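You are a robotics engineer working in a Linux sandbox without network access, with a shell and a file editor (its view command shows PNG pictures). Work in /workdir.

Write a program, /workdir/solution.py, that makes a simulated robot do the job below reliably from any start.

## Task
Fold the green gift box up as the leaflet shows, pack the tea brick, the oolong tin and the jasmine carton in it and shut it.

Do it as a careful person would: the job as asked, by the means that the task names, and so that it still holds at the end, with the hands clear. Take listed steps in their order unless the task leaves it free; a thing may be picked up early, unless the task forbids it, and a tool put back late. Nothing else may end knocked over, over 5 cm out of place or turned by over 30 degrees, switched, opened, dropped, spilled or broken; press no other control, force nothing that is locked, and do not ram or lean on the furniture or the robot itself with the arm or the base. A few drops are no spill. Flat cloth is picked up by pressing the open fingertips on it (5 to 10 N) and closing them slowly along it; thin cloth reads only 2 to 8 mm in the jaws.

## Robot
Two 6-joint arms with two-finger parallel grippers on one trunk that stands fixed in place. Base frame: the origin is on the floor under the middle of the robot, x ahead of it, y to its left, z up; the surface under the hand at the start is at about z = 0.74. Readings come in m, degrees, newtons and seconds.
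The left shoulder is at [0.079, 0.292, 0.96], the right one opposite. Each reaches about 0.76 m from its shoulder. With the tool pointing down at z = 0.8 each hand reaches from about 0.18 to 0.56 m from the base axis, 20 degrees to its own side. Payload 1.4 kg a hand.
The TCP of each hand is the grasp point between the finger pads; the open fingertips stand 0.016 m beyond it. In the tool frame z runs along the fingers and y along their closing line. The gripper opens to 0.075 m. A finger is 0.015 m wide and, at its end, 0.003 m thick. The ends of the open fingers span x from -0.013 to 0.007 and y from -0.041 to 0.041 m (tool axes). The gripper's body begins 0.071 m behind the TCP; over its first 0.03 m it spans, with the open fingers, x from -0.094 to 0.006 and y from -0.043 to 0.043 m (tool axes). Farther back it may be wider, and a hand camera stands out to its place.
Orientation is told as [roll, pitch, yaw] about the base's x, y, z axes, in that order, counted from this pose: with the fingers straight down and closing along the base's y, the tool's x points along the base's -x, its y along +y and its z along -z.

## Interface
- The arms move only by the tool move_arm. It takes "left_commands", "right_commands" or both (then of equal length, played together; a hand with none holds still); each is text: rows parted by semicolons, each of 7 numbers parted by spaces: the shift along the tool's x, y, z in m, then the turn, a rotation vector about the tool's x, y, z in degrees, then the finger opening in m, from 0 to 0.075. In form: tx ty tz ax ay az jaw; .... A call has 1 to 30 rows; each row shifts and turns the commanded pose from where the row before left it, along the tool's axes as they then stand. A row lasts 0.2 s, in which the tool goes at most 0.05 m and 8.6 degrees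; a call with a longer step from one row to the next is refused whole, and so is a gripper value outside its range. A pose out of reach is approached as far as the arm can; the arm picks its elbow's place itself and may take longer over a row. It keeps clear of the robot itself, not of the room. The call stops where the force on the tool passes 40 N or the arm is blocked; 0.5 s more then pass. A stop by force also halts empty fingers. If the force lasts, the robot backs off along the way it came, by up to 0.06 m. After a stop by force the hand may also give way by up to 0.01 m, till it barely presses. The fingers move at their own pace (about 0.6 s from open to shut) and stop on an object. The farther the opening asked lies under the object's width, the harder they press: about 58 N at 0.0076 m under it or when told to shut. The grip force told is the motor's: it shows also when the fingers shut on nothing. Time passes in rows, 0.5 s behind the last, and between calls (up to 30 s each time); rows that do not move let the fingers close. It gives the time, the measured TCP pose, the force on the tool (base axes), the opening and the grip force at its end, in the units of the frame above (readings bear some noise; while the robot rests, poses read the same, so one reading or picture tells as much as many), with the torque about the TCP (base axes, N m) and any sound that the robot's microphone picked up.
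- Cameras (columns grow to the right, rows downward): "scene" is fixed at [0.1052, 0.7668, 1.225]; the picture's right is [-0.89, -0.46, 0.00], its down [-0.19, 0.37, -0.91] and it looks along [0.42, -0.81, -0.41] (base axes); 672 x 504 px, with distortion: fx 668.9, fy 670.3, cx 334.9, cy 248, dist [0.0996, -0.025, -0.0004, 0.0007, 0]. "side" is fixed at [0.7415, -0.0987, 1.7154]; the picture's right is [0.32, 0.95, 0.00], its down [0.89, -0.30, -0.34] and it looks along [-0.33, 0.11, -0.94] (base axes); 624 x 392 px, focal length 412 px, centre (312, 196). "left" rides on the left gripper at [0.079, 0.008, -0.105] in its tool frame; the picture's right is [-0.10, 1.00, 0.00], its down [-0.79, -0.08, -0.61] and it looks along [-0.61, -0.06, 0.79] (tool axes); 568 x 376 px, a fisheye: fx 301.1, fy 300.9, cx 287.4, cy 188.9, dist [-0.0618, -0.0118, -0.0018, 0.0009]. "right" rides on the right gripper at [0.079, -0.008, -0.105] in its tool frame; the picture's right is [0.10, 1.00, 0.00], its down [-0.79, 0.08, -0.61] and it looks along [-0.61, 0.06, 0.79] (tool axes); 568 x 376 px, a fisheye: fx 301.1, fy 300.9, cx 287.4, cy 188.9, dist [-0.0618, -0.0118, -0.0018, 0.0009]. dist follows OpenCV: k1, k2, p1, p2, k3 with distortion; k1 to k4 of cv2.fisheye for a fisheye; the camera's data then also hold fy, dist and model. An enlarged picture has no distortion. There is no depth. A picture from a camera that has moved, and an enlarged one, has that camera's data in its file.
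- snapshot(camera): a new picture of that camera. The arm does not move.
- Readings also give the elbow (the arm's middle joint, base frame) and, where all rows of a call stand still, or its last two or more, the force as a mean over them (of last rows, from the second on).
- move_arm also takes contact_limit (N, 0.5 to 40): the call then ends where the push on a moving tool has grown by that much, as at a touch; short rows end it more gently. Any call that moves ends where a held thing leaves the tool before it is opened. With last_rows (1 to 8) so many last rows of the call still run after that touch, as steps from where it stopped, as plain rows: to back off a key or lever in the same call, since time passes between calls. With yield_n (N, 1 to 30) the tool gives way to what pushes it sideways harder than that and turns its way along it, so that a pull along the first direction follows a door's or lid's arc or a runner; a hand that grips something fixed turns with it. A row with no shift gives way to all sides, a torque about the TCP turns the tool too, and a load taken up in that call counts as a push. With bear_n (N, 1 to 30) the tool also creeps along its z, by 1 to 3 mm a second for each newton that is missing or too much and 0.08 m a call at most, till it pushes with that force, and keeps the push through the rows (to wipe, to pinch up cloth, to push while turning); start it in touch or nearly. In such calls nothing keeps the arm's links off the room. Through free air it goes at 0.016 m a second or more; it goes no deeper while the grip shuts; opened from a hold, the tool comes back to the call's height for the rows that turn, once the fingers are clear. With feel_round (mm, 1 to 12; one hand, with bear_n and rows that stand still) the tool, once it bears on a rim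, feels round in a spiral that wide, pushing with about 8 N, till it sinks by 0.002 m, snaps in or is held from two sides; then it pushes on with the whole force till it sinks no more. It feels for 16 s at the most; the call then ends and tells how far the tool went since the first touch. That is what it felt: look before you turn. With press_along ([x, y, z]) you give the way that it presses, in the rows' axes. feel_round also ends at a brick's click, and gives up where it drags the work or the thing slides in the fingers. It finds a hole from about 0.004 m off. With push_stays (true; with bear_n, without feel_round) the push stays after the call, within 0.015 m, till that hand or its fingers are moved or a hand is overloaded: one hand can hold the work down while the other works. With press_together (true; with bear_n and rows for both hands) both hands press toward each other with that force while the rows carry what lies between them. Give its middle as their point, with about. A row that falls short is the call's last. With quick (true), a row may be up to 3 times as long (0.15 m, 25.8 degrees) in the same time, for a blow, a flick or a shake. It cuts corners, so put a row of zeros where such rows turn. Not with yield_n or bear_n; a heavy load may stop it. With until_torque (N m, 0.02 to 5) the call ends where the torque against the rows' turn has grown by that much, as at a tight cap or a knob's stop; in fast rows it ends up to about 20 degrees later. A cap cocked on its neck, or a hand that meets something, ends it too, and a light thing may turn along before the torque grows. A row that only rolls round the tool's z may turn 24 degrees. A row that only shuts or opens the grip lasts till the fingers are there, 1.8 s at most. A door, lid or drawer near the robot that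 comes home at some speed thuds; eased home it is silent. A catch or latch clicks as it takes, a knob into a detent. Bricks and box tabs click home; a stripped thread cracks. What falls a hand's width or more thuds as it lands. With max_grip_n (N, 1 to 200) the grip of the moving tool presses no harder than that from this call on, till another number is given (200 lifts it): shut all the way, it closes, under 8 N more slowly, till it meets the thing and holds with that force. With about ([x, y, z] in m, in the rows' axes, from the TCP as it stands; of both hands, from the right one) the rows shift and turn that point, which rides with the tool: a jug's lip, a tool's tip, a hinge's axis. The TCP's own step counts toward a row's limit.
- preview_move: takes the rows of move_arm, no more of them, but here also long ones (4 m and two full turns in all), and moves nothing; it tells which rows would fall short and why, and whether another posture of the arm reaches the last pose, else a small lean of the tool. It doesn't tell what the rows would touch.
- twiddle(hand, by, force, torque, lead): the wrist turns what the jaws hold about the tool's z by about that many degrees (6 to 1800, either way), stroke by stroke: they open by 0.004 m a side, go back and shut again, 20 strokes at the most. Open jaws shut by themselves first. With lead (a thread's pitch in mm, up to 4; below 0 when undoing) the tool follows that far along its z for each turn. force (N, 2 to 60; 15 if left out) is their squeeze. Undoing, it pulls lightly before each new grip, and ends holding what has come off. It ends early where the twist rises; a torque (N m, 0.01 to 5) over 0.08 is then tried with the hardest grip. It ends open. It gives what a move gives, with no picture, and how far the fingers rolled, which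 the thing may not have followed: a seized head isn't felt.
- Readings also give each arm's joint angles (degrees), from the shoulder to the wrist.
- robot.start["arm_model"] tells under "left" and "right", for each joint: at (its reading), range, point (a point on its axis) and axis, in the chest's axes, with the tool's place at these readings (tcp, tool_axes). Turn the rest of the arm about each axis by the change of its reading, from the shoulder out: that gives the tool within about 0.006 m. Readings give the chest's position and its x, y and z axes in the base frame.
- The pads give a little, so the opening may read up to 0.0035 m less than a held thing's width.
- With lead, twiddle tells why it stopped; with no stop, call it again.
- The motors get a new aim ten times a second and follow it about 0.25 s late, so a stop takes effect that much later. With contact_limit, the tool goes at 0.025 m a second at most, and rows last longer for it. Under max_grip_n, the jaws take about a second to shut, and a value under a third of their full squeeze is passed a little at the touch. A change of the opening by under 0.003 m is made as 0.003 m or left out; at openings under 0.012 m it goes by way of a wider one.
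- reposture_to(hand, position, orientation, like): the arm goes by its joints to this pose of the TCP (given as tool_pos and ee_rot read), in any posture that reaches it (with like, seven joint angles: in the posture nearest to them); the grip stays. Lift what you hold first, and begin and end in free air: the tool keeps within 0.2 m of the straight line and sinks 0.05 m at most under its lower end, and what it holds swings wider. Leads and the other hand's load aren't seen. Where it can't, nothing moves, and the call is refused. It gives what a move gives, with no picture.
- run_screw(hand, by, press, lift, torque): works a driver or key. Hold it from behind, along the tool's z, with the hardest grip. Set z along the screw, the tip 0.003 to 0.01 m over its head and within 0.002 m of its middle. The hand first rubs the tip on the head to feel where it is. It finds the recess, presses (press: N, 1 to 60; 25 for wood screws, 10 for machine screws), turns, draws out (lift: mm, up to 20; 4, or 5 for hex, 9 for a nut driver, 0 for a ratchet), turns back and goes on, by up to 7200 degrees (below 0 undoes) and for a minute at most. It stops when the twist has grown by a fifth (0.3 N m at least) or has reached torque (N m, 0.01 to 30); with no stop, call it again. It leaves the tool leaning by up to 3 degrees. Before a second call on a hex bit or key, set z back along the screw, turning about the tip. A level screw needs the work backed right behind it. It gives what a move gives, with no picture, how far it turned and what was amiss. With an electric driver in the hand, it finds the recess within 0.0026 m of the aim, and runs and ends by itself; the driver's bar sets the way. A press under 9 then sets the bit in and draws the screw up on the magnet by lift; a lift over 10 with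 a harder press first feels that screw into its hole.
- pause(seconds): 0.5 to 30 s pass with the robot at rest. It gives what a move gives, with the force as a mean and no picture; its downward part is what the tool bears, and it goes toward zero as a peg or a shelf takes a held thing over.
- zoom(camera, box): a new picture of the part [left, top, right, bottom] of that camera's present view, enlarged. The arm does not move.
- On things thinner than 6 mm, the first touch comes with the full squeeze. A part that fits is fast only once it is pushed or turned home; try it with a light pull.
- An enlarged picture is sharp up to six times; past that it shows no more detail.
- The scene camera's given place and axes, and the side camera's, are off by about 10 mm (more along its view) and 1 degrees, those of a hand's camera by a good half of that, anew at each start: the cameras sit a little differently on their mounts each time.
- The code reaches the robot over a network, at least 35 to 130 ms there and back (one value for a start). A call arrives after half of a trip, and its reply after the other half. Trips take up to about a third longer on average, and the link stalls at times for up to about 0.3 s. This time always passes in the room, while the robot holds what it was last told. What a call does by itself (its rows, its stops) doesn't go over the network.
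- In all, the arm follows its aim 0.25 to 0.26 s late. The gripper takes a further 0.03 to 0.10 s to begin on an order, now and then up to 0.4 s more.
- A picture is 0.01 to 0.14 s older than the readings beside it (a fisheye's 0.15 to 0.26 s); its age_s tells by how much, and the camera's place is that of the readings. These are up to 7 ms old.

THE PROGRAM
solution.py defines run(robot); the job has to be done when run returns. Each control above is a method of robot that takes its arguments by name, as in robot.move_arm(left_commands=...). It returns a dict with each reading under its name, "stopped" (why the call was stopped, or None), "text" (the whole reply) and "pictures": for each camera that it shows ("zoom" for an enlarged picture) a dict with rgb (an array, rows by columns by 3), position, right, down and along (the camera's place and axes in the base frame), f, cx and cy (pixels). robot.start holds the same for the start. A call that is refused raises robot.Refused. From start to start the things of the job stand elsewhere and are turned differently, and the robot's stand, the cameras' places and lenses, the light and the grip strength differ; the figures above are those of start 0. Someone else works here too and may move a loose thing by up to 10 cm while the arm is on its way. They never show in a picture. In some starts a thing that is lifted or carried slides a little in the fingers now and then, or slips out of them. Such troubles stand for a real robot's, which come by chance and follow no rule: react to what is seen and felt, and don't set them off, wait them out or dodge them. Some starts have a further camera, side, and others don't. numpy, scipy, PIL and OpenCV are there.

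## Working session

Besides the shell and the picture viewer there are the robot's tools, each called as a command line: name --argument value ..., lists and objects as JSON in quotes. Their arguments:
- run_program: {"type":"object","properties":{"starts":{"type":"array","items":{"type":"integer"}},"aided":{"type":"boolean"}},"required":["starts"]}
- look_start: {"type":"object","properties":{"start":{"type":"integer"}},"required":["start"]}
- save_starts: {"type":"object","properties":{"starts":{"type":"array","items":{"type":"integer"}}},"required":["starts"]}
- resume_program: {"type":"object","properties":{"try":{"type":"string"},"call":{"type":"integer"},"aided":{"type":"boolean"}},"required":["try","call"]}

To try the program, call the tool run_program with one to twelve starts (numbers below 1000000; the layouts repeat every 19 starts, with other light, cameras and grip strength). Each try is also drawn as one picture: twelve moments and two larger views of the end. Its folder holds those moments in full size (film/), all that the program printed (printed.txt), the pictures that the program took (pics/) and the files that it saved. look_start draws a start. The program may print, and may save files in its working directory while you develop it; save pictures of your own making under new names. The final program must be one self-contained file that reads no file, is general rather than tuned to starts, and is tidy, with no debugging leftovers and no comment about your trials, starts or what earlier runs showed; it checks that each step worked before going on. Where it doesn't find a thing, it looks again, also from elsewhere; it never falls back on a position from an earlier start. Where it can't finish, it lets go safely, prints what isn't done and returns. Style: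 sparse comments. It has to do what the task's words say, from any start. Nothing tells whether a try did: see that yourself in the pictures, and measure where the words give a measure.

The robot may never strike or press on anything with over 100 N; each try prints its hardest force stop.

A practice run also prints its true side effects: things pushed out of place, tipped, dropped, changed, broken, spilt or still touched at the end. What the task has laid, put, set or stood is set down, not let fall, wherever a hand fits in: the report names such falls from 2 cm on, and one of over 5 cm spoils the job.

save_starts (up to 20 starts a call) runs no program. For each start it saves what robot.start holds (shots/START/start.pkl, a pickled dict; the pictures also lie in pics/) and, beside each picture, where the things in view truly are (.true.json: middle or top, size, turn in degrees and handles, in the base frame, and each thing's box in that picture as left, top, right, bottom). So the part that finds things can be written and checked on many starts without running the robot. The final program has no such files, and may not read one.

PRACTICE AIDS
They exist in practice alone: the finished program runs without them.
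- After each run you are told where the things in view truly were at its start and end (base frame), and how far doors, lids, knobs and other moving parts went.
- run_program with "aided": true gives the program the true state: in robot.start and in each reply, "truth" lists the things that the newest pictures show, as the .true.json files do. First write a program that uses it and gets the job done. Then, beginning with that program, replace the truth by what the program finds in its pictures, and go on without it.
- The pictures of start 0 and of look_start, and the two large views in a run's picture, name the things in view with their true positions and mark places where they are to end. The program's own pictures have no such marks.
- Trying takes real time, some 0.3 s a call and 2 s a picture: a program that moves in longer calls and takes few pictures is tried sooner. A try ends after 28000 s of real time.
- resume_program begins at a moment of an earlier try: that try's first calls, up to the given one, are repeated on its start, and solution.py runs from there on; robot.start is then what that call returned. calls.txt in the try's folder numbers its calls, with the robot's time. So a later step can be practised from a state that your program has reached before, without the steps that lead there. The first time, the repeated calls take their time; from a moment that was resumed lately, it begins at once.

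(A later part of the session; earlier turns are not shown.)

```bash
cd /workdir/dev; cat s4_rig.py s6_job.py
```

```text
STIFFNESS = np.array([80., 80., 80., 10., 10., 10.])
TIP = np.array([0, 0, 0.016])
OPEN = 0.075
FINGER_BALLS = np.array([(0, 2, 10, 8), (-8, 3, -4, 16), (-28, 5, -14, 16), (-50, 8, -28, 18), (-10, 8, -32, 20), (-78, 10, -42, 20)]) / 1000
HAND_BALLS = np.array([(x, y, -68, 26) for x in (-14, -44, -76) for y in (-22, 22)]
                      + [(-44, 0, -110, 36), (-44, 0, -165, 60), (30, 0, -118, 12), (55, 0, -118, 12), (87, 0, -116, 21)]) / 1000


class Way:
    """A waypoint: the tool's point `at` is at p with the attitude R and pushes with `force`."""

    def __init__(self, R, p, force=(0, 0, 0), jaw=None, at=TIP):
        self.at, self.force, self.jaw = np.asarray(at, float), np.asarray(force, float), jaw
        self.pose = pose(R, p - R @ self.at)


class Arm:
    def __init__(self, name, start):
        self.name, self.side = name, 1 if name == LEFT else -1
        self.chain = Chain(start['arm_model'][name], np.array(start['chest position']))
        self.offset, self.mount = np.zeros(6), np.zeros(6)
        self.read(start)
        self.goal, self.target, self.jaw, self.lost = self.q, self.q, self.width, False

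    def read(self, reply):
        get = lambda key: np.array(reply[f'{self.name}_{key}'])
        R = Rotation.from_euler('xyz', get('ee_rot'), degrees=True).as_matrix() @ DOWN
        self.q = self.chain.ik(pose(R, get('tool_pos')), np.radians(get('joint angles')[Chain.MOVING]))[0]
        self.width = float(get('grip_width'))

    @property
    def pose(self):
        return self.chain.fk(self.q + self.offset)

    def place(self, at=TIP):
        return apply(self.pose, at)

    def solve(self, M, seed=None):
        """Joint readings for the true tool pose M, or None if it is out of reach."""
        q, miss = self.chain.ik(M, (self.target if seed is None else seed) + self.offset)
        return q - self.offset if miss < 1e-3 else None

    def lead(self, q, force, at):
        """How far the soft joints must be told beyond q to push with this force."""
        M, J, _ = self.chain.full(q)
        return J.T @ np.r_[force, np.cross(M[:3, :3] @ at, force)] / STIFFNESS

    def spheres(self, q):
        """Middles and radii of balls that enclose the hand and the forearm."""
        M, _, joints = self.chain.full(q + self.offset)
        balls = np.r_[HAND_BALLS, FINGER_BALLS + (0, self.jaw / 2, 0, 0), FINGER_BALLS * (1, -1, 1, 1) - (0, self.jaw / 2, 0, 0)]
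        forearm = np.linspace(joints[3], joints[2], 6)
        return np.r_[apply(M, balls[:, :3]), forearm], np.r_[balls[:, 3], np.full(6, 0.045)]

    def levers(self, at):
        M, J, _ = self.chain.full(self.q)
        return J[:3].T + np.cross(J[3:].T, M[:3, :3] @ at)

    def give(self, direction, at):
        """How far the point `at` gives way for each newton along this direction."""
        return ((self.levers(at) @ direction) ** 2 / STIFFNESS).sum()

    def push(self, at=TIP):
        """The force with which the point `at` pushes, from how far the joints trail their command."""
        weight = 1 / np.array([.5, .5, .5, .08, .08, .08])
        return np.linalg.lstsq(self.levers(at) * weight[:, None], STIFFNESS * (self.goal - self.q) * weight, rcond=None)[0]


class Rig:
    """Moves both soft arms by their joints."""

    def __init__(self, robot):
        self.robot = robot
        self.arms = {name: Arm(name, robot.start) for name in (LEFT, RIGHT)}
        self.heard, self.carrying = '', False

    def call(self, control, **args):
        reply = getattr(self.robot, control)(**args)
        if 'left_tool_pos' in reply:
            for arm in self.arms.values():
                arm.read(reply)
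        self.heard += reply['text']
        return reply

    def go(self, ways, **options):
        """ways: for each hand a Way or a list of them; the lists are played side by side."""
        paths = {}
        for hand, way in ways.items():
            arm, paths[hand] = self.arms[hand], []
            q, jaw = arm.target, arm.jaw
            for w in way if isinstance(way, list) else [way]:
                q, jaw = arm.solve(w.pose, q), jaw if w.jaw is None else w.jaw
                if q is None:
                    raise GiveUp(f'the {hand} hand cannot reach a pose that it needs')
                paths[hand].append((q + arm.lead(q, w.force, w.at), jaw))
            arm.target = q
        return self.play(paths, **options)

    def play(self, paths, step=0.03, turn=7., hold=0, **options):
        """Plays lists of (joints, jaw); tells whether the arms were told all of it."""
        rows = {hand: [(self.arms[hand].goal, self.arms[hand].jaw)] for hand in paths}
        for i in range(max(map(len, paths.values()))):
            ends, count = {hand: path[min(i, len(path) - 1)] for hand, path in paths.items()}, 1
            for hand, (q, _) in ends.items():
                along = [self.arms[hand].chain.fk(x) for x in np.linspace(rows[hand][-1][0], q, 7)]
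                for a, b in zip(along, along[1:]):
                    d = untwist(inv(a) @ b) * 6
                    count = max(count, np.linalg.norm(d[:3]) / step, np.degrees(np.linalg.norm(d[3:])) / turn)
            for hand, (q, jaw) in ends.items():
                rows[hand] += [(x, jaw) for x in np.linspace(rows[hand][-1][0], q, int(np.ceil(count)) + 1)[1:]]
        for hand in rows:
            rows[hand] += rows[hand][-1:] * hold
        for first in range(0, len(rows[hand]) - 1, 30):
            texts = {}
            for hand in rows:
                arm, part = self.arms[hand], rows[hand][first:first + 31]
                poses = [arm.chain.fk(q) for q, _ in part]
                steps = [untwist(inv(a) @ b) for a, b in zip(poses, poses[1:])]
                texts[hand + '_commands'] = ';'.join(' '.join(f'{v:.6f}' for v in (*d[:3], *np.degrees(d[3:]), jaw))
                                                     for d, (_, jaw) in zip(steps, part[1:]))
                arm.goal, arm.jaw = part[-1]
            reply = self.call('move_arm', **texts, **options)
            if 'left the tool' in (reply['stopped'] or '') and not self.carrying:
                row = first + int(re.search(r'row (\d+)', reply['stopped'])[1])
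                rest = {hand: rows[hand][row:] if hand in rows else [(arm.goal, arm.jaw)] for hand, arm in self.arms.items()}
                for arm in self.arms.values():
                    arm.goal = arm.q
                return self.play(rest, step=step, turn=turn, **options)
            short = [hand for hand in self.arms if reply['stopped'] or f'{hand} hand out of reach' in reply['text']]
            for hand in short:
                arm = self.arms[hand]
                arm.goal, arm.target, arm.lost = arm.q, arm.q, True
            if short:
                return False
        return True

    def jaws(self, hand, opening, **options):
        return self.play({hand: [(self.arms[hand].goal, opening)]}, **options)

    def settle(self, *hands):
        """Takes up what friction has left between free hands and their targets."""
        arms = [self.arms[hand] for hand in hands]
        return self.play({a.name: [(a.goal + np.clip(a.target - a.q, -0.015, 0.015), a.jaw)] for a in arms})


class Job(Rig):
    def __init__(self, robot):
        super().__init__(robot)
        self.box, self.angles = np.eye(4), dict.fromkeys(NAMES, 0.)
        self.calibration = Calibration(self)

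    def shoot(self, camera):
        """A picture and the camera's best known pose in the base frame."""
        picture = Picture(self.call('snapshot', camera=camera)['pictures'][camera])
        if camera not in self.arms:
            return picture, picture.pose
        arm = self.arms[camera]
        return picture, arm.pose @ inv(arm.chain.fk(arm.q)) @ picture.pose @ twist(arm.mount)

    def obstacles(self, hand):
        """Points on the box, the table, the robot's trunk and the other arm."""
        other = self.arms[LEFT if hand == RIGHT else RIGHT]
        middles, radii = other.spheres(other.q)
        shell = middles[:, None] + radii[:, None, None] * np.r_[np.eye(3), -np.eye(3)]
        return cKDTree(np.r_[apply(self.box, box_points(self.angles)), shell.reshape(-1, 3), FURNITURE])

    def clearance(self, hand, q, obstacles):
        middles, radii = self.arms[hand].spheres(q)
        return (np.minimum(obstacles.query(middles)[0], middles[:, 2] - TABLE - 0.02) - radii).min()

    def route(self, hand, way):
        """Joint poses that lead to the waypoint, over the box if the straight way is not clear."""
        arm, obstacles, best = self.arms[hand], self.obstacles(hand), (-1, None)

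        def detours(M):
            x, y, z = apply(M, TIP)
            lifted, high = pose(p=(0, 0, 0.07)) @ M, Way(rot(Y, -35) @ DOWN, (np.clip(x, 0.34, 0.45), y, TABLE + 0.27)).pose
            return [], [lifted], [high], [lifted, high]

        for rise in detours(arm.pose):
            for fall in detours(way.pose):
                stops = [arm.q]
                for M in rise + fall[::-1] + [way.pose]:
                    stops.append(arm.solve(M, stops[-1]))
                    if stops[-1] is None:
                        break
                else:
                    gaps = [self.clearance(hand, q, obstacles) for a, b in zip(stops, stops[1:]) for q in np.linspace(a, b, 9)]
                    gap = min(min(gaps) - min(gaps[0], gaps[-1], 0.02), 0) - 0.0005 * len(stops)
                    best = max(best, (gap, stops[1:]), key=lambda option: option[0])
                    if gap > -0.0025:
                        return best[1]
        return best[1]

    def travel(self, ways):
        """Moves free hands to their waypoints."""
        paths = {}
        for hand, way in ways.items():
            arm, stops = self.arms[hand], self.route(hand, way)
            if arm.lost:
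                arm.goal, arm.lost = arm.q, False
            if stops is None:
                raise GiveUp(f'the {hand} hand cannot reach a pose that it needs')
            arm.target = stops[-1]
            paths[hand] = [(q, arm.jaw) for q in stops[:-1]] + [(stops[-1], arm.jaw if way.jaw is None else way.jaw)]
        return self.play(paths, step=0.04, turn=8)

    def park(self, *hands):
        return self.travel({h: Way(DOWN, (0.27, 0.40 * self.arms[h].side, 0.98)) for h in hands})

    def view_flat(self, hand):
        picture, camera = self.shoot(hand)
        camera = inv(self.box) @ camera
        best = (None, None, 0)
        for nudge in ((0, 0), (.08, 0), (-.08, 0), (0, .08), (0, -.08)):
            fit = fit_flat(picture, fit_flat(picture, camera @ twist(np.r_[0, 0, 0, nudge, 0]))[0], (8, 5, 3, 3))
            best = max(best, fit, key=lambda f: f[2])
            if best[2] > 350:
                break
        if best[2] > 200:
            self.calibration.add(hand, picture, *best[:2])
        return best[2]

    def viewpoint(self, hand, target, yaw, lean, pitch, distance):
        """The tool pose from which the hand's camera looks at the target."""
        side = self.arms[hand].side
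        R = rot(X, -lean * side) @ rot(Y, pitch) @ rot(Z, -yaw * side) @ DOWN
        return Way(R, target - R @ (-0.61, 0, 0.79) * distance, at=(0.079, 0, -0.105))

    def calibrate(self, count):
        for hand, arm in self.arms.items():
            done = 0
            for view in VIEWPOINTS:
                for pull in (0, 0.06, 0.12):
                    way = self.viewpoint(hand, apply(self.box, CENTROID) + pull * arm.side * Y, *view)
                    if arm.solve(way.pose) is not None and way.pose[0, 3] > 0.2:
                        done += self.go({hand: way}, step=0.04, turn=8, hold=1) and self.view_flat(hand) > 200
                        break
                if done == count:
                    break
            self.park(hand)

    def finger(self, hand, p, force=(0, 0, 0), lean=25):
        """Shut fingers that point down at p (base frame), leaning to their own side."""
        return Way(attitude((0.15, -self.arms[hand].side * np.tan(np.radians(lean)), -1), -X), p, force, jaw=0)

    def slide_blank(self, goal):
        """One stroke of two fingertips that takes the flat blank toward the goal."""
        start, turn = self.box, wrap(yaw_of(goal) - yaw_of(self.box))
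        share = 1 / np.ceil(abs(turn) / 46 + 1e-6)
        first, last = apply(start, CENTROID), apply(goal, CENTROID)
        track = [pose(rot(Z, yaw_of(start) + turn * u), first + (last - first) * u) @ pose(p=-CENTROID)
                 for u in np.linspace(0, share, 6)]
        spots = np.array([apply(M, SPOTS) for M in track])
        off = np.abs(spots[..., 0] - 0.39).max(0)
        apart = (spots[:, :, None, 1] - spots[:, None, :, 1]).min(0)
        pair = np.unravel_index(np.argmax(np.minimum(apart, 0.24) - 0.2 * apart - 1.2 * np.maximum(off[:, None], off)), apart.shape)
        down, drag = {}, {}
        for hand, k in zip((LEFT, RIGHT), pair):
            line = spots[:, k]
            down[hand] = [self.finger(hand, line[0] + 0.06 * Z), self.finger(hand, line[0] + 0.012 * Z)]
            drag[hand] = [self.finger(hand, line[0], -5 * Z)]
            drag[hand] += [self.finger(hand, b, unit(b - a) * 2.5 - 5 * Z) for a, b in zip(line, line[1:])]
        self.go(down)
        self.go({hand: ways[0] for hand, ways in drag.items()}, step=0.01)
        before = np.array([arm.place() for arm in self.arms.values()])
        self.go(drag, step=0.012)
        after = np.array([arm.place() for arm in self.arms.values()])
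        self.go({hand: [self.finger(hand, p + 0.002 * Z), self.finger(hand, p + 0.06 * Z)]
                 for hand, p in zip(self.arms, after)}, step=0.015)
        a, b = before[1] - before[0], after[1] - after[0]
        R = rot(Z, np.degrees(np.arctan2(b[1], b[0]) - np.arctan2(a[1], a[0])))
        self.calibration.moved(pose(R, (after.mean(0) - R @ before.mean(0)) * (1, 1, 0)) @ start)


FURNITURE = np.array([(x, y, z) for y in np.arange(-0.37, 0.38, 0.02) for x, z in ((0.15, 0.85), (0.15, 0.875), (0.15, 0.9), (0.12, 0.9))])
SPOTS = np.array([(x, y, 0.003) for x, y in [(0, -.08), (0, 0), (0, .08), (0, .16), (0, .2), (0, .24)]]
                 + [(s * x, y, 0.003) for s in (-1, 1) for x, y in
                    [(.06, -.08), (.06, 0), (.06, .08), (.06, .14), (.06, .19), (.05, .24), (.12, -.025), (.12, .025), (.18, -.02), (.18, .02)]])
VIEWPOINTS = [(20, 35, -5, .27), (60, 15, 0, .24), (125, 0, -15, .27), (80, -15, 0, .25), (40, -10, 20, .26),
              (-25, 0, 15, .28), (0, 10, 15, .24), (110, 15, -30, .33), (60, 30, -20, .3), (45, 25, -20, .35)]
```

```bash
cd /workdir/dev; cat s7_fold.py
```

```text
class Folder(Job):
    def crease(self, name):
        return Crease(self.box, name, self.angles)

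    def pinch(self, hand, name, length, tilt, pitch=0, x=0.):
        """Takes a lying panel between its crease and its edge and tips the hand to raise it."""
        crease, arm = self.crease(name), self.arms[hand]
        inside = min((OPEN - length) * 0.6, 0.013)

        def way(tip, width, inside, press=0., lift=0., jaw=None, share=0.):
            R = crease.astride(90 + tip, pitch)
            inner = finger(R, -crease.out, width)
            way = Way(R, crease.point(180, inside, x) + (HALF + lift) * Z, -press * Z, jaw, inner)
            way.at = inner + (TIP - inner) * share
            return way

        self.go({hand: [way(-3, OPEN, inside, lift=0.065, jaw=OPEN), way(-3, OPEN, inside, lift=0.004)]})
        self.settle(hand)
        self.go({hand: way(-3, OPEN, inside, 22, share=0.2)}, step=0.01)
        self.go({hand: way(-3, length + inside - 0.002, inside - 0.002, 22, jaw=0.03, share=0.2)}, hold=5, max_grip_n=16)
        held = arm.width > length * np.cos(np.radians(self.angles[name])) - 0.008
        for tip, grip in ((10, 16), (tilt, 22 if tilt > 16 else 16)):
            held = held and self.go({hand: way(tip, arm.width, 0.003, 21)}, step=0.005, turn=3, max_grip_n=grip)
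        if held:
            self.call('pause', seconds=4)
        else:
            tilt = 0
        self.go({hand: way(tilt, OPEN, 0.006, 2, jaw=OPEN)}, hold=2)
        self.go({hand: [way(0, OPEN, inside, lift=0.01), way(0, OPEN, inside, lift=0.08)]}, max_grip_n=200)
        return held

    def sweep(self, hand, crease, start, end, way, force=0., inward=0., stride=10):
        """Pushes a panel round along way(angle), harder wherever it lags, and tells how far it got."""
        arm, angle = self.arms[hand], start
        for _ in range(20):
            asked = min(angle + stride, end + 1)
            aim, normal = way(asked), crease.ray(asked + 90)
            aim.force = force * (normal - inward * crease.ray(asked))
            if not self.go({hand: aim}, step=0.012):
                break
            lag = (apply(aim.pose, aim.at) - arm.place(aim.at)) @ normal
            angle = asked - np.degrees(lag / crease.radius(arm.place(aim.at)))
            if angle > end - 1.5 or arm.push(aim.at) @ normal > 20:
                break
            force = max(force + min(lag / arm.give(normal, aim.at), 4), 0)
        return angle

    def fold_back_wall(self, end):
        """The left hand holds the base while the right one gets under the lid and lays the back wall over."""
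        crease, rest = self.crease('back'), self.angles['back']
        lying = rest < 45

        def holder(lift, press=0.):
            spot = crease.point(180, 0.07 if lying else 0.097, 0.01)
            return Way(crease.astride(124 if lying else 142, 10), spot + (HALF + lift) * Z, -press * Z, 0)

        def under(radius, angle, tool, force=0., gap=0.):
            return Way(crease.astride(tool, 10), crease.point(angle, radius, 0.01, 0.004 + gap), force * crease.ray(angle + 90), 0)

        def pusher(angle, radius=0.046, force=0., gap=0.):
            return under(radius, angle, np.interp(angle, (65, 110, 155), (28, 32, 68)), force, gap)

        self.go({LEFT: [holder(0.08), holder(0.01)]})
        self.go({LEFT: holder(0, 12 if lying else 9)}, step=0.01)
        if lying:
            self.go({RIGHT: [under(0.25, 18, 40), under(0.235, 2.2, 40)]})
            self.settle(RIGHT)
            self.go({RIGHT: [under(0.2, 2.2, 40), under(0.185, 15, 33, 2), under(0.15, 35, 28, 2),
                             under(0.09, 52, 25, 2), pusher(65, 0.036, 2)]}, step=0.015)
        else:
            self.go({RIGHT: [under(0.2, 30, 35), pusher(rest, 0.045, gap=0.02), pusher(rest, gap=0.005)]})
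            self.settle(RIGHT)
        reached = self.sweep(RIGHT, crease, max(rest, 70), 122 if lying else end, pusher)
        self.call('pause', seconds=4 if lying else 8)
        self.go({RIGHT: [pusher(angle) for angle in np.linspace(reached, 60, 6)] + [under(0.2, 30, 35)]}, step=0.015)
        self.go({LEFT: [holder(0.002), holder(0.06)]}, step=0.015)

    def fold_front_wall(self, end):
        """The left hand takes the front wall by its faces and lays it over; the right one keeps the box from sliding."""
        crease, back, rest = self.crease('front'), self.crease('back'), self.angles['front']

        def grip(angle, radius=0.043, jaw=0., down=0.):
            return Way(crease.astride(max(angle, 38), 22), crease.point(angle, radius, 0.015), -down * Z, jaw)

        def pusher(angle, tool=None, jaw=0.03):
            R = crease.astride(tool or np.interp(angle, (120, 155), (95, 72)), 22)
            return Way(R, crease.point(angle, 0.046, 0.015, 0.002), jaw=jaw, at=finger(R, crease.out, jaw))

        def stop(gap, lift, force=(0, 0, 0)):
            return Way(back.astride(33, 10), back.point(0, 0.004 + gap, 0.015) + lift * Z, force, 0)

        self.go({LEFT: [grip(max(rest, 50), 0.12, 0.026), grip(rest, 0.075, 0.026), grip(rest, jaw=0.026)],
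                 RIGHT: [stop(0.12, 0.1), stop(0.03, 0.02), stop(0.008, 0.004)]})
        self.settle(LEFT, RIGHT)
        self.go({LEFT: grip(max(rest, 38), down=4)}, hold=4)
        self.go({LEFT: [grip(a, down=np.interp(a, (40, 90, 118), (5, 8, 12))) for a in np.linspace(max(rest, 38), 118, 7)]},
                step=0.008, turn=5)
        self.go({RIGHT: [stop(0, 0.002, -2 * back.out), stop(0, 0, -3 * back.out - 6 * Z)]}, step=0.005)
        self.go({LEFT: [pusher(120, 116, 0.012), pusher(120, 116, 0.012), pusher(122)]}, turn=5)
        reached = self.sweep(LEFT, crease, 122, end, pusher, 1.5, 0.15)
        self.call('pause', seconds=8)
        self.go({LEFT: [pusher(a) for a in np.linspace(reached, 95, 5)] + [grip(90, jaw=0.03), grip(90, 0.1, 0.03)]}, step=0.012)
        self.go({RIGHT: [stop(0.006, 0.006), stop(0.12, 0.1)]})

    def at(self, x, y, z=0.):
        return apply(self.box, (x, y, z))

    def aim(self, along, stalk):
        return attitude(self.box[:3, :3] @ along, self.box[:3, :3] @ stalk)

    def turn_box(self, goal):
        """The right hand takes the front wall by its faces and slides the box round to the goal."""
        crease, start = self.crease('front'), self.box
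        turn = wrap(yaw_of(goal) - yaw_of(start))

        def way(share, lift=0., jaw=0.):
            box = pose(rot(Z, turn * share) @ start[:3, :3], start[:3, 3] + share * (goal - start)[:3, 3])
            spot = apply(box @ inv(start), crease.point(self.angles['front'], 0.042)) + 0.04 * box[:3, 0]
            return Way(attitude(-Z, box[:3, 0]), spot + lift * Z, jaw=jaw)

        self.travel({RIGHT: way(0, 0.06, 0.035)})
        self.go({RIGHT: way(0, jaw=0.035)})
        self.settle(RIGHT)
        self.jaws(RIGHT, 0)
        held = self.arms[RIGHT].width > 0.001
        if held:
            self.go({RIGHT: [way(u) for u in np.linspace(0, 1, 6)]}, step=0.015, turn=6)
            self.box = goal
        self.jaws(RIGHT, 0.035)
        self.go({RIGHT: way(float(held), 0.09, 0.035)})
        return held

    def hold_base(self, side, x=0.025, jaw=0.054):
        """The hand on this side pins the base, its open jaws propping the long walls; returns the ways that let go."""
        hand, R = RIGHT if side > 0 else LEFT, self.aim((-side * 0.5, 0, -1), side * X)

        def way(back, lift, jaw, press=0.):
            return Way(R, self.at(side * (x + back), 0, 0.003 + lift), -press * Z, jaw, TIP + 0.006 * X)

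        self.travel({hand: way(0.07, 0.1, 0.03)})
        self.go({hand: way(0, 0.008, 0.03)})
        self.settle(hand)
        self.go({hand: way(0, -0.001, jaw, 3)}, step=0.005)
        self.go({hand: way(0, 0, jaw, 21)}, step=0.01)
        return {hand: [way(0, 0, jaw, 2), way(0, 0.012, 0.03), way(0.07, 0.1, 0.03)]}

    def fold_ear(self, name, end, nudge=False):
        """A fingertip swings the ear round past its place, so that it springs back to a right angle."""
        (kind, side), crease, rest = name, self.crease(name), self.angles[name]
        hand, back = RIGHT if side > 0 else LEFT, kind == 'back ear'

        def way(angle, gap=0., lift=0.):
            yaw = np.interp(angle, (-25, 60, 152), (-10, 5, 42) if back else (5, -5, -15))
            roll = np.interp(angle, (60, 152), (-45, -63)) if back else 0
            along = rot(Z, -yaw * side) @ rot(Y, -side * (43 if back else 55)) @ (-side * X)
            R = self.aim(along, rot(along, roll * side) @ Z)
            p = crease.point(angle, 0.038, 0, np.interp(angle, (0, 90), (0.014, 0.005)) + gap)
            return Way(R, p + crease.ahead * (TABLE + 0.031 + lift - p[2]), jaw=0)

        self.travel({hand: way(rest, 0.03, 0.06)})
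        self.go({hand: way(rest, 0.015)})
        self.go({hand: [way(a) for a in np.linspace(rest, end, 10)]}, step=0.012)
        self.settle(hand)
        self.call('pause', seconds=7)
        self.go({hand: [way(a) for a in np.linspace(end, 80, 5)] + [way(70, 0.02, 0.08)]}, step=0.015)

    def roll(self, side):
        """One hand tips the box by its front wall; the other gets under the side wall and rolls it into the slots."""
        hand, other = (RIGHT, LEFT)[::side]
        crease, front, rest = self.crease(('outer', side)), self.crease('front'), self.angles['front']

        def holder(angle, radius=0.03, jaw=0., tip=0., press=0.):
            across, heel = self.box[:3, 0] * side, self.at(0, 0.055)
            turn = rot(self.box[:3, 0], -tip)
            R = attitude(across * 0.5 - front.ray(angle), -across)
            return Way(turn @ R, heel + turn @ (front.point(angle, radius) - across * 0.045 - heel), -press * Z, jaw)

        def scoop(radius, lift):
            return Way(crease.astride(38, 20), crease.point(0, radius, -0.02) + lift * Z, jaw=0)

        def way(outer, top, inner, tool, jaw=None, radius=0.04, force=0., lift=0.):
            fold = Crease(self.box, ('inner', side), {('outer', side): outer, ('top', side): top})
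            R, p = crease.astride(tool, 20), fold.point(inner, radius, -0.02, 0.002)
            if jaw is None:
                jaw = ((crease.origin - p) @ crease.out + HALF) / np.sin(np.radians(tool))
            return Way(R, p + lift * Z, force * fold.ray(inner + 80), jaw, finger(R, -crease.out, jaw))

        def nudge(angle, x=0.112):
            return Way(crease.astride(38), self.crease('back').point(angle, 0.112, 0, 0.008) + x * crease.out, jaw=0)

        behind, self.heard = min(self.angles['back'], 80) - 9, ''
        self.travel({other: holder(rest, 0.09, 0.035), hand: nudge(behind, 0.16)})
        self.go({other: holder(rest, jaw=0.035), hand: nudge(behind)})
        self.settle(other)
        self.jaws(other, 0)
        self.go({other: [holder(91), holder(91, press=8)]}, step=0.008)
        self.go({hand: nudge(99)}, step=0.012, hold=3)
        self.go({hand: [nudge(behind), nudge(behind, 0.16), scoop(0.15, 0.05), scoop(0.14, 0.004)]})
        self.settle(hand)
        self.go({other: [holder(90), holder(90, tip=13)]}, step=0.008)
        self.go({hand: scoop(0.11, 0.003)}, step=0.012)
        self.go({other: [holder(90, press=2), holder(90, press=14)]}, step=0.008)
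        self.go({hand: [way(15, 4, 4, 35, 0), way(35, 7, 7, 33, 0), way(55, 8, 8, 33, 0, 0.035), way(75, 8, 8, 35, 0, 0.028),
                        way(90, 8, 8, 40, 0, 0.025), way(90, 20, 12, 50, 0, 0.025, 2), way(90, 35, 12, 65, 0, 0.025, 2)]}, step=0.012)
        self.go({hand: [way(90, 35, 12, 65, jaw, 0.025, 1) for jaw in np.linspace(0.004, 0.052, 13)]})
        self.go({hand: way(90, 68, 12, 70, 0.052, 0.025, 2)}, step=0.008)
        for hem in range(100, 181, 10):
            radius, tool = np.interp(hem, (110, 160), (0.027, 0.045)), np.interp(hem, (100, 140, 180), (74, 83, 90))
            self.go({hand: way(90, 90, hem - 90, tool, radius=radius, force=3)}, step=0.008)
        for jaw in (0.0095, 0.0101, 0.009, 0.0098, 0.0106):
            if self.heard.count('click') < 2:
                self.go({hand: way(90, 90, 90, 90, 0.004, 0.05)}, hold=3)
                self.jaws(hand, jaw, hold=4)
        clicked = 'click' in self.heard
        jaw = 0.03 if clicked else OPEN
        self.go({hand: way(90, 90, 90, 90, jaw, 0.05)}, hold=2)
        self.go({hand: way(90, 90, 90, 90, jaw, 0.05, lift=0.07), other: holder(90)}, step=0.015)
        self.go({other: [holder(90, jaw=0.035)] * 3 + [holder(90, 0.11, 0.035)]}, step=0.02)
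        return clicked


def finger(R, toward, width):
    """The inside of that fingertip which lies on the side `toward`, in tool axes."""
    return TIP + Y * np.sign(R[:, 1] @ toward) * width / 2
```

```bash
cd /workdir/dev; cat s8_pack.py s9_lid.py; echo ------; cat x8.py; echo ------; cat xlib.py; echo -----; cat t14.py; echo ----; cat t8.py
```

```text
class Packer(Folder):
    def grip(self, item, pitch, lift=0., jaw=None, press=0.):
        """The fingers on the long sides of an item, the wrist drawn back along it by pitch."""
        R = item[:3, :3] @ attitude((0, np.tan(np.radians(pitch)), -1), -Y)
        return Way(R, apply(item, (0, -0.008, 0.008 + lift)), -press * Z, jaw)

    def ease(self, hand, way):
        """How easily the hand gets there: the least of its joints' slack and its room, as a share of enough."""
        arm = self.arms[hand]
        q = arm.solve(way.pose, arm.chain.rest)
        if q is None:
            return -1
        middles, radii = arm.spheres(q)
        room = (cKDTree(FURNITURE).query(middles)[0] - radii).min()
        return min(np.abs(q[:, None] - arm.chain.limits).min() / 0.15, room / 0.03, 1)

    def take(self, hand, item, pitch):
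        arm = self.arms[hand]
        self.travel({hand: self.grip(item, pitch, 0.06, 0.068)})
        self.go({hand: self.grip(item, pitch)}, step=0.02)
        self.settle(hand)
        self.jaws(hand, 0, max_grip_n=35)
        self.carrying = 0.033 < arm.width < 0.044
        return self.carrying

    def release(self, hand, place, pitch, opening):
        self.carrying = False
        self.go({hand: self.grip(place, pitch, jaw=opening)}, hold=3, max_grip_n=200)
        self.go({hand: self.grip(place, pitch, 0.09)}, step=0.02)

    def shift(self, hand, item, spot):
        """Carries an item low over the table to the spot."""
        options = [(item @ pose(rot(Z, flip)), pitch) for flip in (0, 180) for pitch in (15, 30, 0, 45, -20)]
        item, pitch = max(options, key=lambda o: min(self.ease(hand, self.grip(M, o[1])) for M in (o[0], spot)))
        if self.take(hand, item, pitch):
            turn = wrap(yaw_of(spot) - yaw_of(item))
            track = [flat_pose(*(item + u * (spot - item))[:2, 3], yaw_of(item) + u * turn) for u in np.linspace(0, 1, 4)]
            self.go({hand: [self.grip(M, pitch, 0.035) for M in track]})
            self.go({hand: self.grip(spot, pitch, press=2)}, step=0.012)
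            self.release(hand, spot, pitch, 0.06)

    def pack(self, hand, item, lowered, slid):
        """Lowers an item into the box at x = lowered and slides it along the floor."""
        item = max((item, item @ pose(rot(Z, 180))), key=lambda M: M[0, 1])
        inside = lambda x: self.box @ pose(p=(x, -0.002, 0.003))
        if self.take(hand, item, 30):
            beside = inside(-0.19 * self.arms[hand].side) @ pose(p=-0.01 * Y)
            self.go({hand: [self.grip(item, 30, 0.03), self.grip(beside, 30, 0.08), self.grip(inside(lowered), 30, 0.075)]})
            self.settle(hand)
            self.go({hand: self.grip(inside(lowered), 30, 0.003)}, step=0.012)
            self.go({hand: [self.grip(inside(slid), 30, 0.002), self.grip(inside(slid), 30, press=2)]}, step=0.008)
            self.release(hand, inside(slid), 30, 0.048)


class Closer(Packer):
    def tuck_grip(self, side, lid, tuck, radius, jaw=0., press=0.):
        """The hand on this side astride the tuck, pressing along the lid."""
        fold, outward = Crease(self.box, 'tuck', {**self.angles, 'lid': lid}), self.box[:3, 0] * side
        R = attitude(-outward * 0.5 - fold.ray(tuck), outward)
        return Way(R, fold.point(tuck, radius) + outward * 0.015, -press * fold.out, jaw)

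    def fold_wing(self, side, end):
        """One hand holds the lid upright from above; a fingertip of the other swings the wing round past its place."""
        hand, other = (RIGHT, LEFT)[::side]
        lid, upright, rest = self.angles['lid'], 87 - self.angles['back'], self.angles['wing', side]
        crease = Crease(self.box, ('wing', side), {**self.angles, 'lid': upright})
        holder = lambda lid, radius=-0.01, jaw=0., press=0.: self.tuck_grip(-side, lid, 0, radius, jaw, press)

        def way(angle, gap=0., aside=0.):
            along = rot(Z, side * np.interp(angle, (0, 70, 160), (6, 0, -22))) @ (-side, 0, -0.36)
            R = self.aim(along, rot(along, side * np.interp(angle, (0, 160), (10, -15))) @ -Z)
            p = crease.point(angle, 0.038, 0.014, np.interp(angle, (0, 70, 130, 160), (0.008, 0.002, 0.003, 0.005)) + gap)
            return Way(R, p + self.box[:3, 0] * side * aside, jaw=0)

        self.travel({other: holder(lid, 0.07, 0.05)})
        self.go({other: holder(lid, jaw=0.05)})
        self.settle(other)
        self.jaws(other, 0)
        self.go({other: [holder(upright), holder(upright, press=12)]}, step=0.008)
        self.travel({hand: way(rest, 0.015, 0.05)})
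        self.go({hand: way(rest, 0.015)})
        self.go({hand: [way(a) for a in np.linspace(rest, 120, 7)]}, step=0.012)
        reached = self.sweep(hand, crease, 120, end, way)
        self.call('pause', seconds=7)
        self.go({hand: [way(a) for a in np.linspace(reached, 80, 5)] + [way(80, aside=0.07)]}, step=0.015)
        self.go({other: [holder(upright)] + [holder(upright, jaw=0.04)] * 3 + [holder(upright, 0.07, 0.04)]}, step=0.02)

    def bend_tuck(self):
        """The right hand takes the tuck by its faces and bends it forward."""
        lid, tuck = self.angles['lid'], self.angles['tuck']
        self.travel({RIGHT: self.tuck_grip(1, lid, tuck, 0.08, 0.045)})
        self.go({RIGHT: self.tuck_grip(1, lid, tuck, 0.022, 0.045)})
        self.settle(RIGHT)
        self.jaws(RIGHT, 0)
        self.go({RIGHT: [self.tuck_grip(1, *a, 0.022, press=5) for a in np.linspace((lid, tuck), (-12, 76), 7)]}, step=0.012, turn=5)
        self.call('pause', seconds=5)
        self.go({RIGHT: [self.tuck_grip(1, -2, 46, 0.022)] + [self.tuck_grip(1, -2, 46, r, 0.035) for r in (0.022, 0.022, 0.08)]}, step=0.02)

    def follow(self, hand, ways, free):
        """Goes from waypoint to waypoint, pushing harder by what the hand lagged, except along `free`."""
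        arm, force = self.arms[hand], np.zeros(3)
        for way in ways:
            way.force = force
            self.go({hand: way}, step=0.012)
            levers, lag = arm.levers(way.at), apply(way.pose, way.at) - arm.place(way.at)
            force = force + 0.7 * np.linalg.solve(levers.T @ (levers / STIFFNESS[:, None]), lag - free * (lag @ free))
            force *= min(1, 10 / np.linalg.norm(force))

    def shut_lid(self):
        """The left hand pins the box; a right fingertip on the tuck leads it behind the front wall and presses the lid home."""
        def pin(lift, press=0.):
            return Way(self.crease(('outer', -1)).astride(55, 5), self.at(-0.0895, -0.005, 0.062 + lift), -press * Z, 0)

        def lead(lid, tuck, gap=0.):
            fold = Crease(self.box, 'tuck', {**self.angles, 'lid': lid})
            R = self.aim((-0.45, np.interp(lid + tuck, (45, 180), (-0.1, 0.5)), -1), X)
            return Way(R, fold.point(tuck, 0.028, 0, 0.003 + gap), jaw=0, at=TIP + 0.006 * X)

        def press(lid, gap=0., force=0.):
            p = self.crease('lid').point(lid, 0.085, 0, 0.002 + gap)
            return Way(self.aim((-0.2, 0.15, -1), X), p, -force * Z, 0)

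        lid, tuck = self.angles['lid'], self.angles['tuck']
        self.travel({LEFT: pin(0.05), RIGHT: lead(lid, tuck, 0.04)})
        self.go({LEFT: pin(0.005), RIGHT: lead(lid, tuck, 0.006)})
        self.settle(LEFT, RIGHT)
        self.go({LEFT: [pin(0, 3), pin(0, 15)]}, step=0.008)
        path = [*np.linspace((lid, tuck), (5, 105), 6)[1:], *np.linspace((15, 110), (70, 114), 8)]
        self.follow(RIGHT, [lead(*a) for a in path], self.box[:3, 0])
        self.go({RIGHT: [lead(68, 100), lead(66, 90, 0.015), press(65, 0.03)]}, step=0.012)
        self.go({RIGHT: [press(70), press(80, force=4), press(90, force=6), press(90, force=14)]}, step=0.008)
        self.call('pause', seconds=10)
        self.go({RIGHT: [press(90), press(90, 0.06)], LEFT: [pin(0), pin(0.05)]}, step=0.012)


------
def main(b):
    b.cheat();a=b.arms[LEFT]
    def rep(t):
        T=b.tr;r=b.log[-1]['reply'];print(t,'w %.1f F %.1f'%(1e3*a.width,r['left_finger_force']),[T['left '+k]['now'] for k in ('outer wall','wall top','inner wall')],fm(1e3*apply(inv(b.box),a.place()),'%.0f'))
    for j in (0.004,0.0095,0.004,0.0102,0.006,0.0108):
        b.jaws(LEFT,j,hold=4);rep(j)
        if 'click' in b.heard: break
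------
-----
from t8 import *
class O(Off):
    def sweep(s,hand,crease,start,end,way,*a,**k):
        s.go({hand:[way(t) for t in np.linspace(start,end,4)]});return end
    def follow(s,hand,ways,*a): s.go({hand:ways})
ang={'front':90,'back':90,'tuck':10}
for s in (-1,1): ang.update({('front ear',s):90,('back ear',s):90,('outer',s):90,('top',s):82,('inner',s):98})
for sd in (1,-1):
  o=O(flat_pose(.38,0,-90),ang);o.fold_wing(sd,158);o.report()
ang.update({('wing',1):90,('wing',-1):90})
o=O(flat_pose(.38,0,-90),ang);o.bend_tuck();o.angles.update(tuck=45);o.shut_lid();o.report()
----
from off import *
class Off(TOP):
    "prints per go(): worst margins"
    def __init__(s,B,ang): s.box=B;s.angles=dict.fromkeys(NAMES,0.);s.angles.update(ang);s.arms=ARMS;s.cur={};s.rows={}
    def go(s,ways,**k):
        f=sys._getframe(1);key='%s:%d'%(f.f_code.co_name,f.f_lineno)
        for h,w in ways.items():
            for x in (w if isinstance(w,list) else [w]):
                if x.jaw is None: x.jaw=s.arms[h].jaw
                s.arms[h].jaw=x.jaw
                s.cur[h]=x;r=check(s.box,s.cur,s.angles,quiet=True);s.rows.setdefault((key,h),[]).append((r[h],r.get('gap',9)))
                if r[h]: s.arms[h].q=s.arms[h].goal=r[h]['q']
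        return True
    travel=go
    def report(s):
        for (key,h),R in s.rows.items():
            ok=[r for r,g in R if r]
            if not ok: print(key,h[0],'UNREACH');continue
            D={}
            for r in ok:
                for n,d in r['D'].items(): D[n]=min(D.get(n,9),d)
            m=np.min([r['mar'] for r in ok],0)
            print(key,h[0],'UNREACH%d'%(len(R)-len(ok)) if len(ok)<len(R) else '','mar J%d:%.0f'%(m.argmin()+1,m.min()),'trunk %.0f z %.0f/%.0f gap %.0f'%tuple(1e3*min(v) for v in ([r['trunk'] for r in ok],[r['zf'] for r in ok],[r['zb'] for r in ok],[g for r,g in R])),' '.join('%s:%.0f'%(short(n),1e3*d) for n,d in D.items() if d<.006))
        s.rows={}
    def settle(s,*a): pass
    def call(s,*a,**k): pass
    def jaws(s,h,j,**k): s.arms[h].jaw=j;return True
if __name__=='__main__':
    ang={'front':88,'back':86}
    for s in (-1,1): ang['front ear',s]=-20;ang['back ear',s]=-25
    o=Off(flat_pose(.37,0,-90),ang)
    o.hold_base(-1);o.fold_ear(('back ear',1),152);o.report();o.fold_ear(('front ear',1),152);o.report()
```

```bash
cd /workdir/dev; cat s3_flat.py s5_cal.py x2.py; cat tr.sh; cat z.py v.py; ls /workdir/runs | tail -5
```

```text
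def greenness(rgb):
    a = rgb.astype(np.float32)
    return (a[..., 1] - a[..., 0]) / (a[..., 1] + a[..., 0] + 12)


def find_blank(views):
    """Rough pose of the flat blank from (picture, camera pose) pairs, and how well it matches."""
    cell = 0.005
    xs, ys = np.arange(-0.1, 0.95, cell), np.arange(-0.65, 0.65, cell)
    grid = np.stack([*np.meshgrid(xs, ys, indexing='ij'), np.full((len(xs), len(ys)), TABLE)], -1)
    vote = np.zeros(grid.shape[:2], np.float32)
    for picture, camera in views:
        seen = np.nan_to_num(sample(greenness(picture.rgb), picture.project(grid, camera)))
        vote += np.clip(seen / 0.1, -1, 1)
    vote, best = np.clip(vote, -1, 1), (-1, None)
    for yaw in range(0, 360, 3):
        shape = np.zeros((117, 117), np.uint8)
        for *_, outline in PANELS.values():
            corners = outline @ rot(Z, yaw)[:2, :2].T / cell + 58
            cv2.fillPoly(shape, [np.round(corners[:, ::-1]).astype(np.int32)], 1)
        rim = cv2.dilate(shape, np.ones((11, 11), np.uint8)) - shape
        template = (shape / shape.sum() - rim / rim.sum()).astype(np.float32) / 2
        _, score, _, (j, i) = cv2.minMaxLoc(cv2.matchTemplate(vote, template, cv2.TM_CCORR))
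        if score > best[0]:
            best = score, flat_pose(xs[i + 58], ys[j + 58], yaw)
    return best[::-1]


def fit_flat(picture, camera, widths=(25, 16, 10, 6, 4, 3, 3)):
    """Refines the camera's pose in the box frame on the flat blank's outline: pose, information, inliers."""
    cut = EDGE_ACROSS < 0
    P, D = EDGE_POINT[cut] + HALF * Z, EDGE_DIR[cut]
    smooth = cv2.GaussianBlur(picture.rgb.astype(np.float32), (0, 0), 0.6)
    contrast, green, rows = smooth[..., 1] - smooth[..., 0], greenness(smooth), np.arange(len(P))
    for width in widths:
        uv = picture.project(P, camera)
        normal = unit(picture.project(P + D * 1e-3, camera) - uv + 1e-9) @ [[0, 1], [-1, 0]]
        normal *= np.sign(((picture.project(P + np.cross(D, Z) * 1e-3, camera) - uv) * normal).sum(1))[:, None]
        steps = np.arange(-width - 2, width + 2.1, 0.5)
        line = uv[:, None] + normal[:, None] * steps[:, None]
        profile, hue, steps = np.nan_to_num(sample(contrast, line)), sample(green, line), steps[4:-4]
        drop = profile[:, 3:-5] - profile[:, 5:-3]
        score = np.where((hue[:, :-8] > 0.10) & (hue[:, 8:] < 0.06), drop, 0) * np.exp(-0.5 * (steps / width) ** 2)
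        j = np.clip(score.argmax(1), 1, len(steps) - 2)
        a, b, c = drop[rows, j - 1], drop[rows, j], drop[rows, j + 1]
        found = score[rows, j] > 2
        if found.sum() < 20:
            return camera, None, 0
        err = (steps[j] + 0.5 * np.clip(0.5 * (a - c) / np.minimum(a - 2 * b + c, -1e-6), -1, 1))[found]
        J = np.array([((picture.project(P, camera @ twist(v)) - uv) * normal).sum(1) for v in np.eye(6) * 1e-5])
        J, x = J.T[found] / 1e-5, np.zeros(6)
        for _ in range(6):
            weight = 1 / (1 + ((err - J @ x) / (width / 5)) ** 2) ** 2
            info = J.T @ (J * weight[:, None])
            x = np.linalg.solve(info + np.diag([1e4] * 3 + [4e2] * 3) * width, J.T @ (weight * err))
        camera = camera @ twist(x)
    return camera, info, int((np.abs(err - J @ x) < 1.2).sum())


class Calibration:
    """Joint offsets, camera mounts and the blank's poses, from the hand cameras' views of the flat blank."""
    SPREAD = np.r_[[0.05] * 6, 0.004, 0.004, 0.012, [0.008] * 3]

    def __init__(self, rig):
        self.rig, self.views, self.places, self.guesses = rig, [], [], []

    def moved(self, guess):
        self.places.append(np.r_[guess[:2, 3], np.radians(yaw_of(guess))])
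        self.guesses.append(self.places[-1])
        self.rig.box = guess

    def add(self, hand, picture, camera, info):
        arm = self.rig.arms[hand]
        spread = np.linalg.inv(info + np.eye(6)) * 4 + np.diag([0.0006] * 3 + [0.002] * 3) ** 2
        whiten = np.linalg.cholesky(np.linalg.inv(spread)).T
        self.views.append((arm, arm.q, inv(arm.chain.fk(arm.q)) @ picture.pose, camera, whiten, len(self.places) - 1))
        self.solve()

    def solve(self):
        left, right = self.rig.arms[LEFT], self.rig.arms[RIGHT]

        def residuals(x):
            out = []
            for arm, q, mount, camera, whiten, place in self.views:
                own, (bx, by, yaw) = x[:12] if arm is left else x[12:24], x[25 + 3 * place:28 + 3 * place]
                seen = flat_pose(bx, by, np.degrees(yaw), x[24]) @ camera
                out.append(whiten @ untwist(inv(seen) @ arm.chain.fk(q + own[:6]) @ mount @ twist(own[6:])))
            return np.concatenate(out)

        x = np.r_[left.offset, left.mount, right.offset, right.mount, self.rig.box[2, 3], np.ravel(self.places)]
        prior = np.r_[np.zeros(24), TABLE, np.ravel(self.guesses)]
        firm = np.r_[self.SPREAD, self.SPREAD, 0.0005, [0.05, 0.05, 0.1] * len(self.places)] ** -2
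        for _ in range(2):
            r = residuals(x)
            J = np.array([residuals(x + d) - r for d in np.eye(len(x)) * 1e-6]).T / 1e-6
            weight = np.ones(len(r))
            for _ in range(8):
                step = -np.linalg.solve(J.T @ (J * weight[:, None]) + np.diag(firm), J.T @ (weight * r) + firm * (x - prior))
                self.misfit = ((r + J @ step).reshape(-1, 6) ** 2).mean(1)
                weight = np.repeat(1 / (1 + self.misfit / 4), 6)
            x = x + step
        left.offset, left.mount, right.offset, right.mount = x[:24].reshape(4, 6)
        self.places = list(x[25:].reshape(-1, 3))
        bx, by, yaw = self.places[-1]
        self.rig.box = flat_pose(bx, by, np.degrees(yaw), x[24])


def rep(b,t):
    T_=b.true_box();print(t,'#%d'%b.n,'est',fm(b.box[:3,3]*1e3),'%.1f'%yaw_of(b.box),'true',fm(T_[:2,3]*1e3),'%.0f'%yaw_of(T_),'misfit',fm(b.calibration.misfit))
def main(b):
    b.park(LEFT,RIGHT)
    B,score=find_blank([b.shoot('scene')])
    b.calibration.moved(B);b.calibrate(3);rep(b,'first')
    goal=flat_pose(0.38,0.0,180)
    for i in range(4):
        if np.linalg.norm((b.box-goal)[:2,3])<0.012 and abs(wrap(yaw_of(b.box)-180))<4: break
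        b.slide_blank(goal);rep(b,'slid')
        b.park(LEFT,RIGHT);b.calibrate(1);rep(b,'seen')
    b.calibrate(7);rep(b,'cal')
    print('STATE',dict(box=b.box.round(5).tolist(),**{h:np.r_[a.offset,a.mount].round(5).tolist() for h,a in b.arms.items()}))
#!/bin/bash
# trace of the last run; angles are shown only when they change
d=$(ls -d /workdir/runs/* | sort | tail -1); python3 - $d/trace.txt ${1:-0} ${2:-99999} <<'P'
import sys,re
last={};box=''
for l in open(sys.argv[1]):
    if '|' not in l: continue
    a,b=l.rstrip().split('|');n=int(a.split()[0][1:]);ch=[]
    for k,v in re.findall(r'(\w+)=(-?\d+)',b):
        if abs(last.get(k,0)-int(v))>1: ch.append(k+'='+v);last[k]=int(v)
    m=re.search(r'BOX.*? t\d+',b);bx=m.group(0) if m and m.group(0)!=box else '';box=m.group(0) if m else box
    if int(sys.argv[2])<=n<=int(sys.argv[3]): print(re.sub(r'fold_|_wall','',a).replace('-0 ','0 ')+'|',bx,*ch)
P
# montage of the zooms (or other kind) of a run: z.py RUN KIND COLS SCALE [slice]
import sys,glob,os
from mont import *
a=sys.argv[1:]+[None]*5
d=sorted(glob.glob('/workdir/runs/*'),key=lambda s:int(os.path.basename(s).split('_')[0]))[-1] if a[0]=='.' else glob.glob(f'/workdir/runs/{int(a[0]):03d}_*')[0]
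f=sorted(glob.glob(d+'/pics/*%s.png'%a[1]),key=lambda s:int(os.path.basename(s).split('_')[0]))
if a[4]: f=eval('f['+a[4]+']')
ims=[(255*(cv2.imread(x)/255.)**0.7).astype(np.uint8) for x in f]
mont(ims,int(a[2]),float(a[3]),'/workdir/view/a.png',[os.path.basename(x)[:-4] for x in f]);print(d,len(f))
import sys,glob,os
from mont import *
a=sys.argv[1:]
d=sorted(glob.glob('/workdir/runs/*'),key=lambda s:int(os.path.basename(s).split('_')[0]))[-1] if not a or a[0]=='.' else glob.glob(f'/workdir/runs/{int(a[0]):03d}_*')[0]
f=sorted(glob.glob(d+'/pics/*.png'),key=lambda s:int(os.path.basename(s).split('_')[0]))
f=[x for x in f if not os.path.basename(x).startswith('000')]
if len(a)>1: f=eval('f['+a[1]+']') if ':' in a[1] else [x for x in f if int(os.path.basename(x).split('_')[0]) in eval('['+a[1]+']')]
cols=int(a[2]) if len(a)>2 else 3;sc=float(a[3]) if len(a)>3 else 0.7
ims=[(255*(cv2.imread(x)/255.)**0.7).astype(np.uint8) for x in f]
mont(ims,cols,sc,'/workdir/view/a.png',[os.path.basename(x)[:-4] for x in f]);print(d,len(f))
054_start1
055_start1
056_start1
057_start1
058_start1
```

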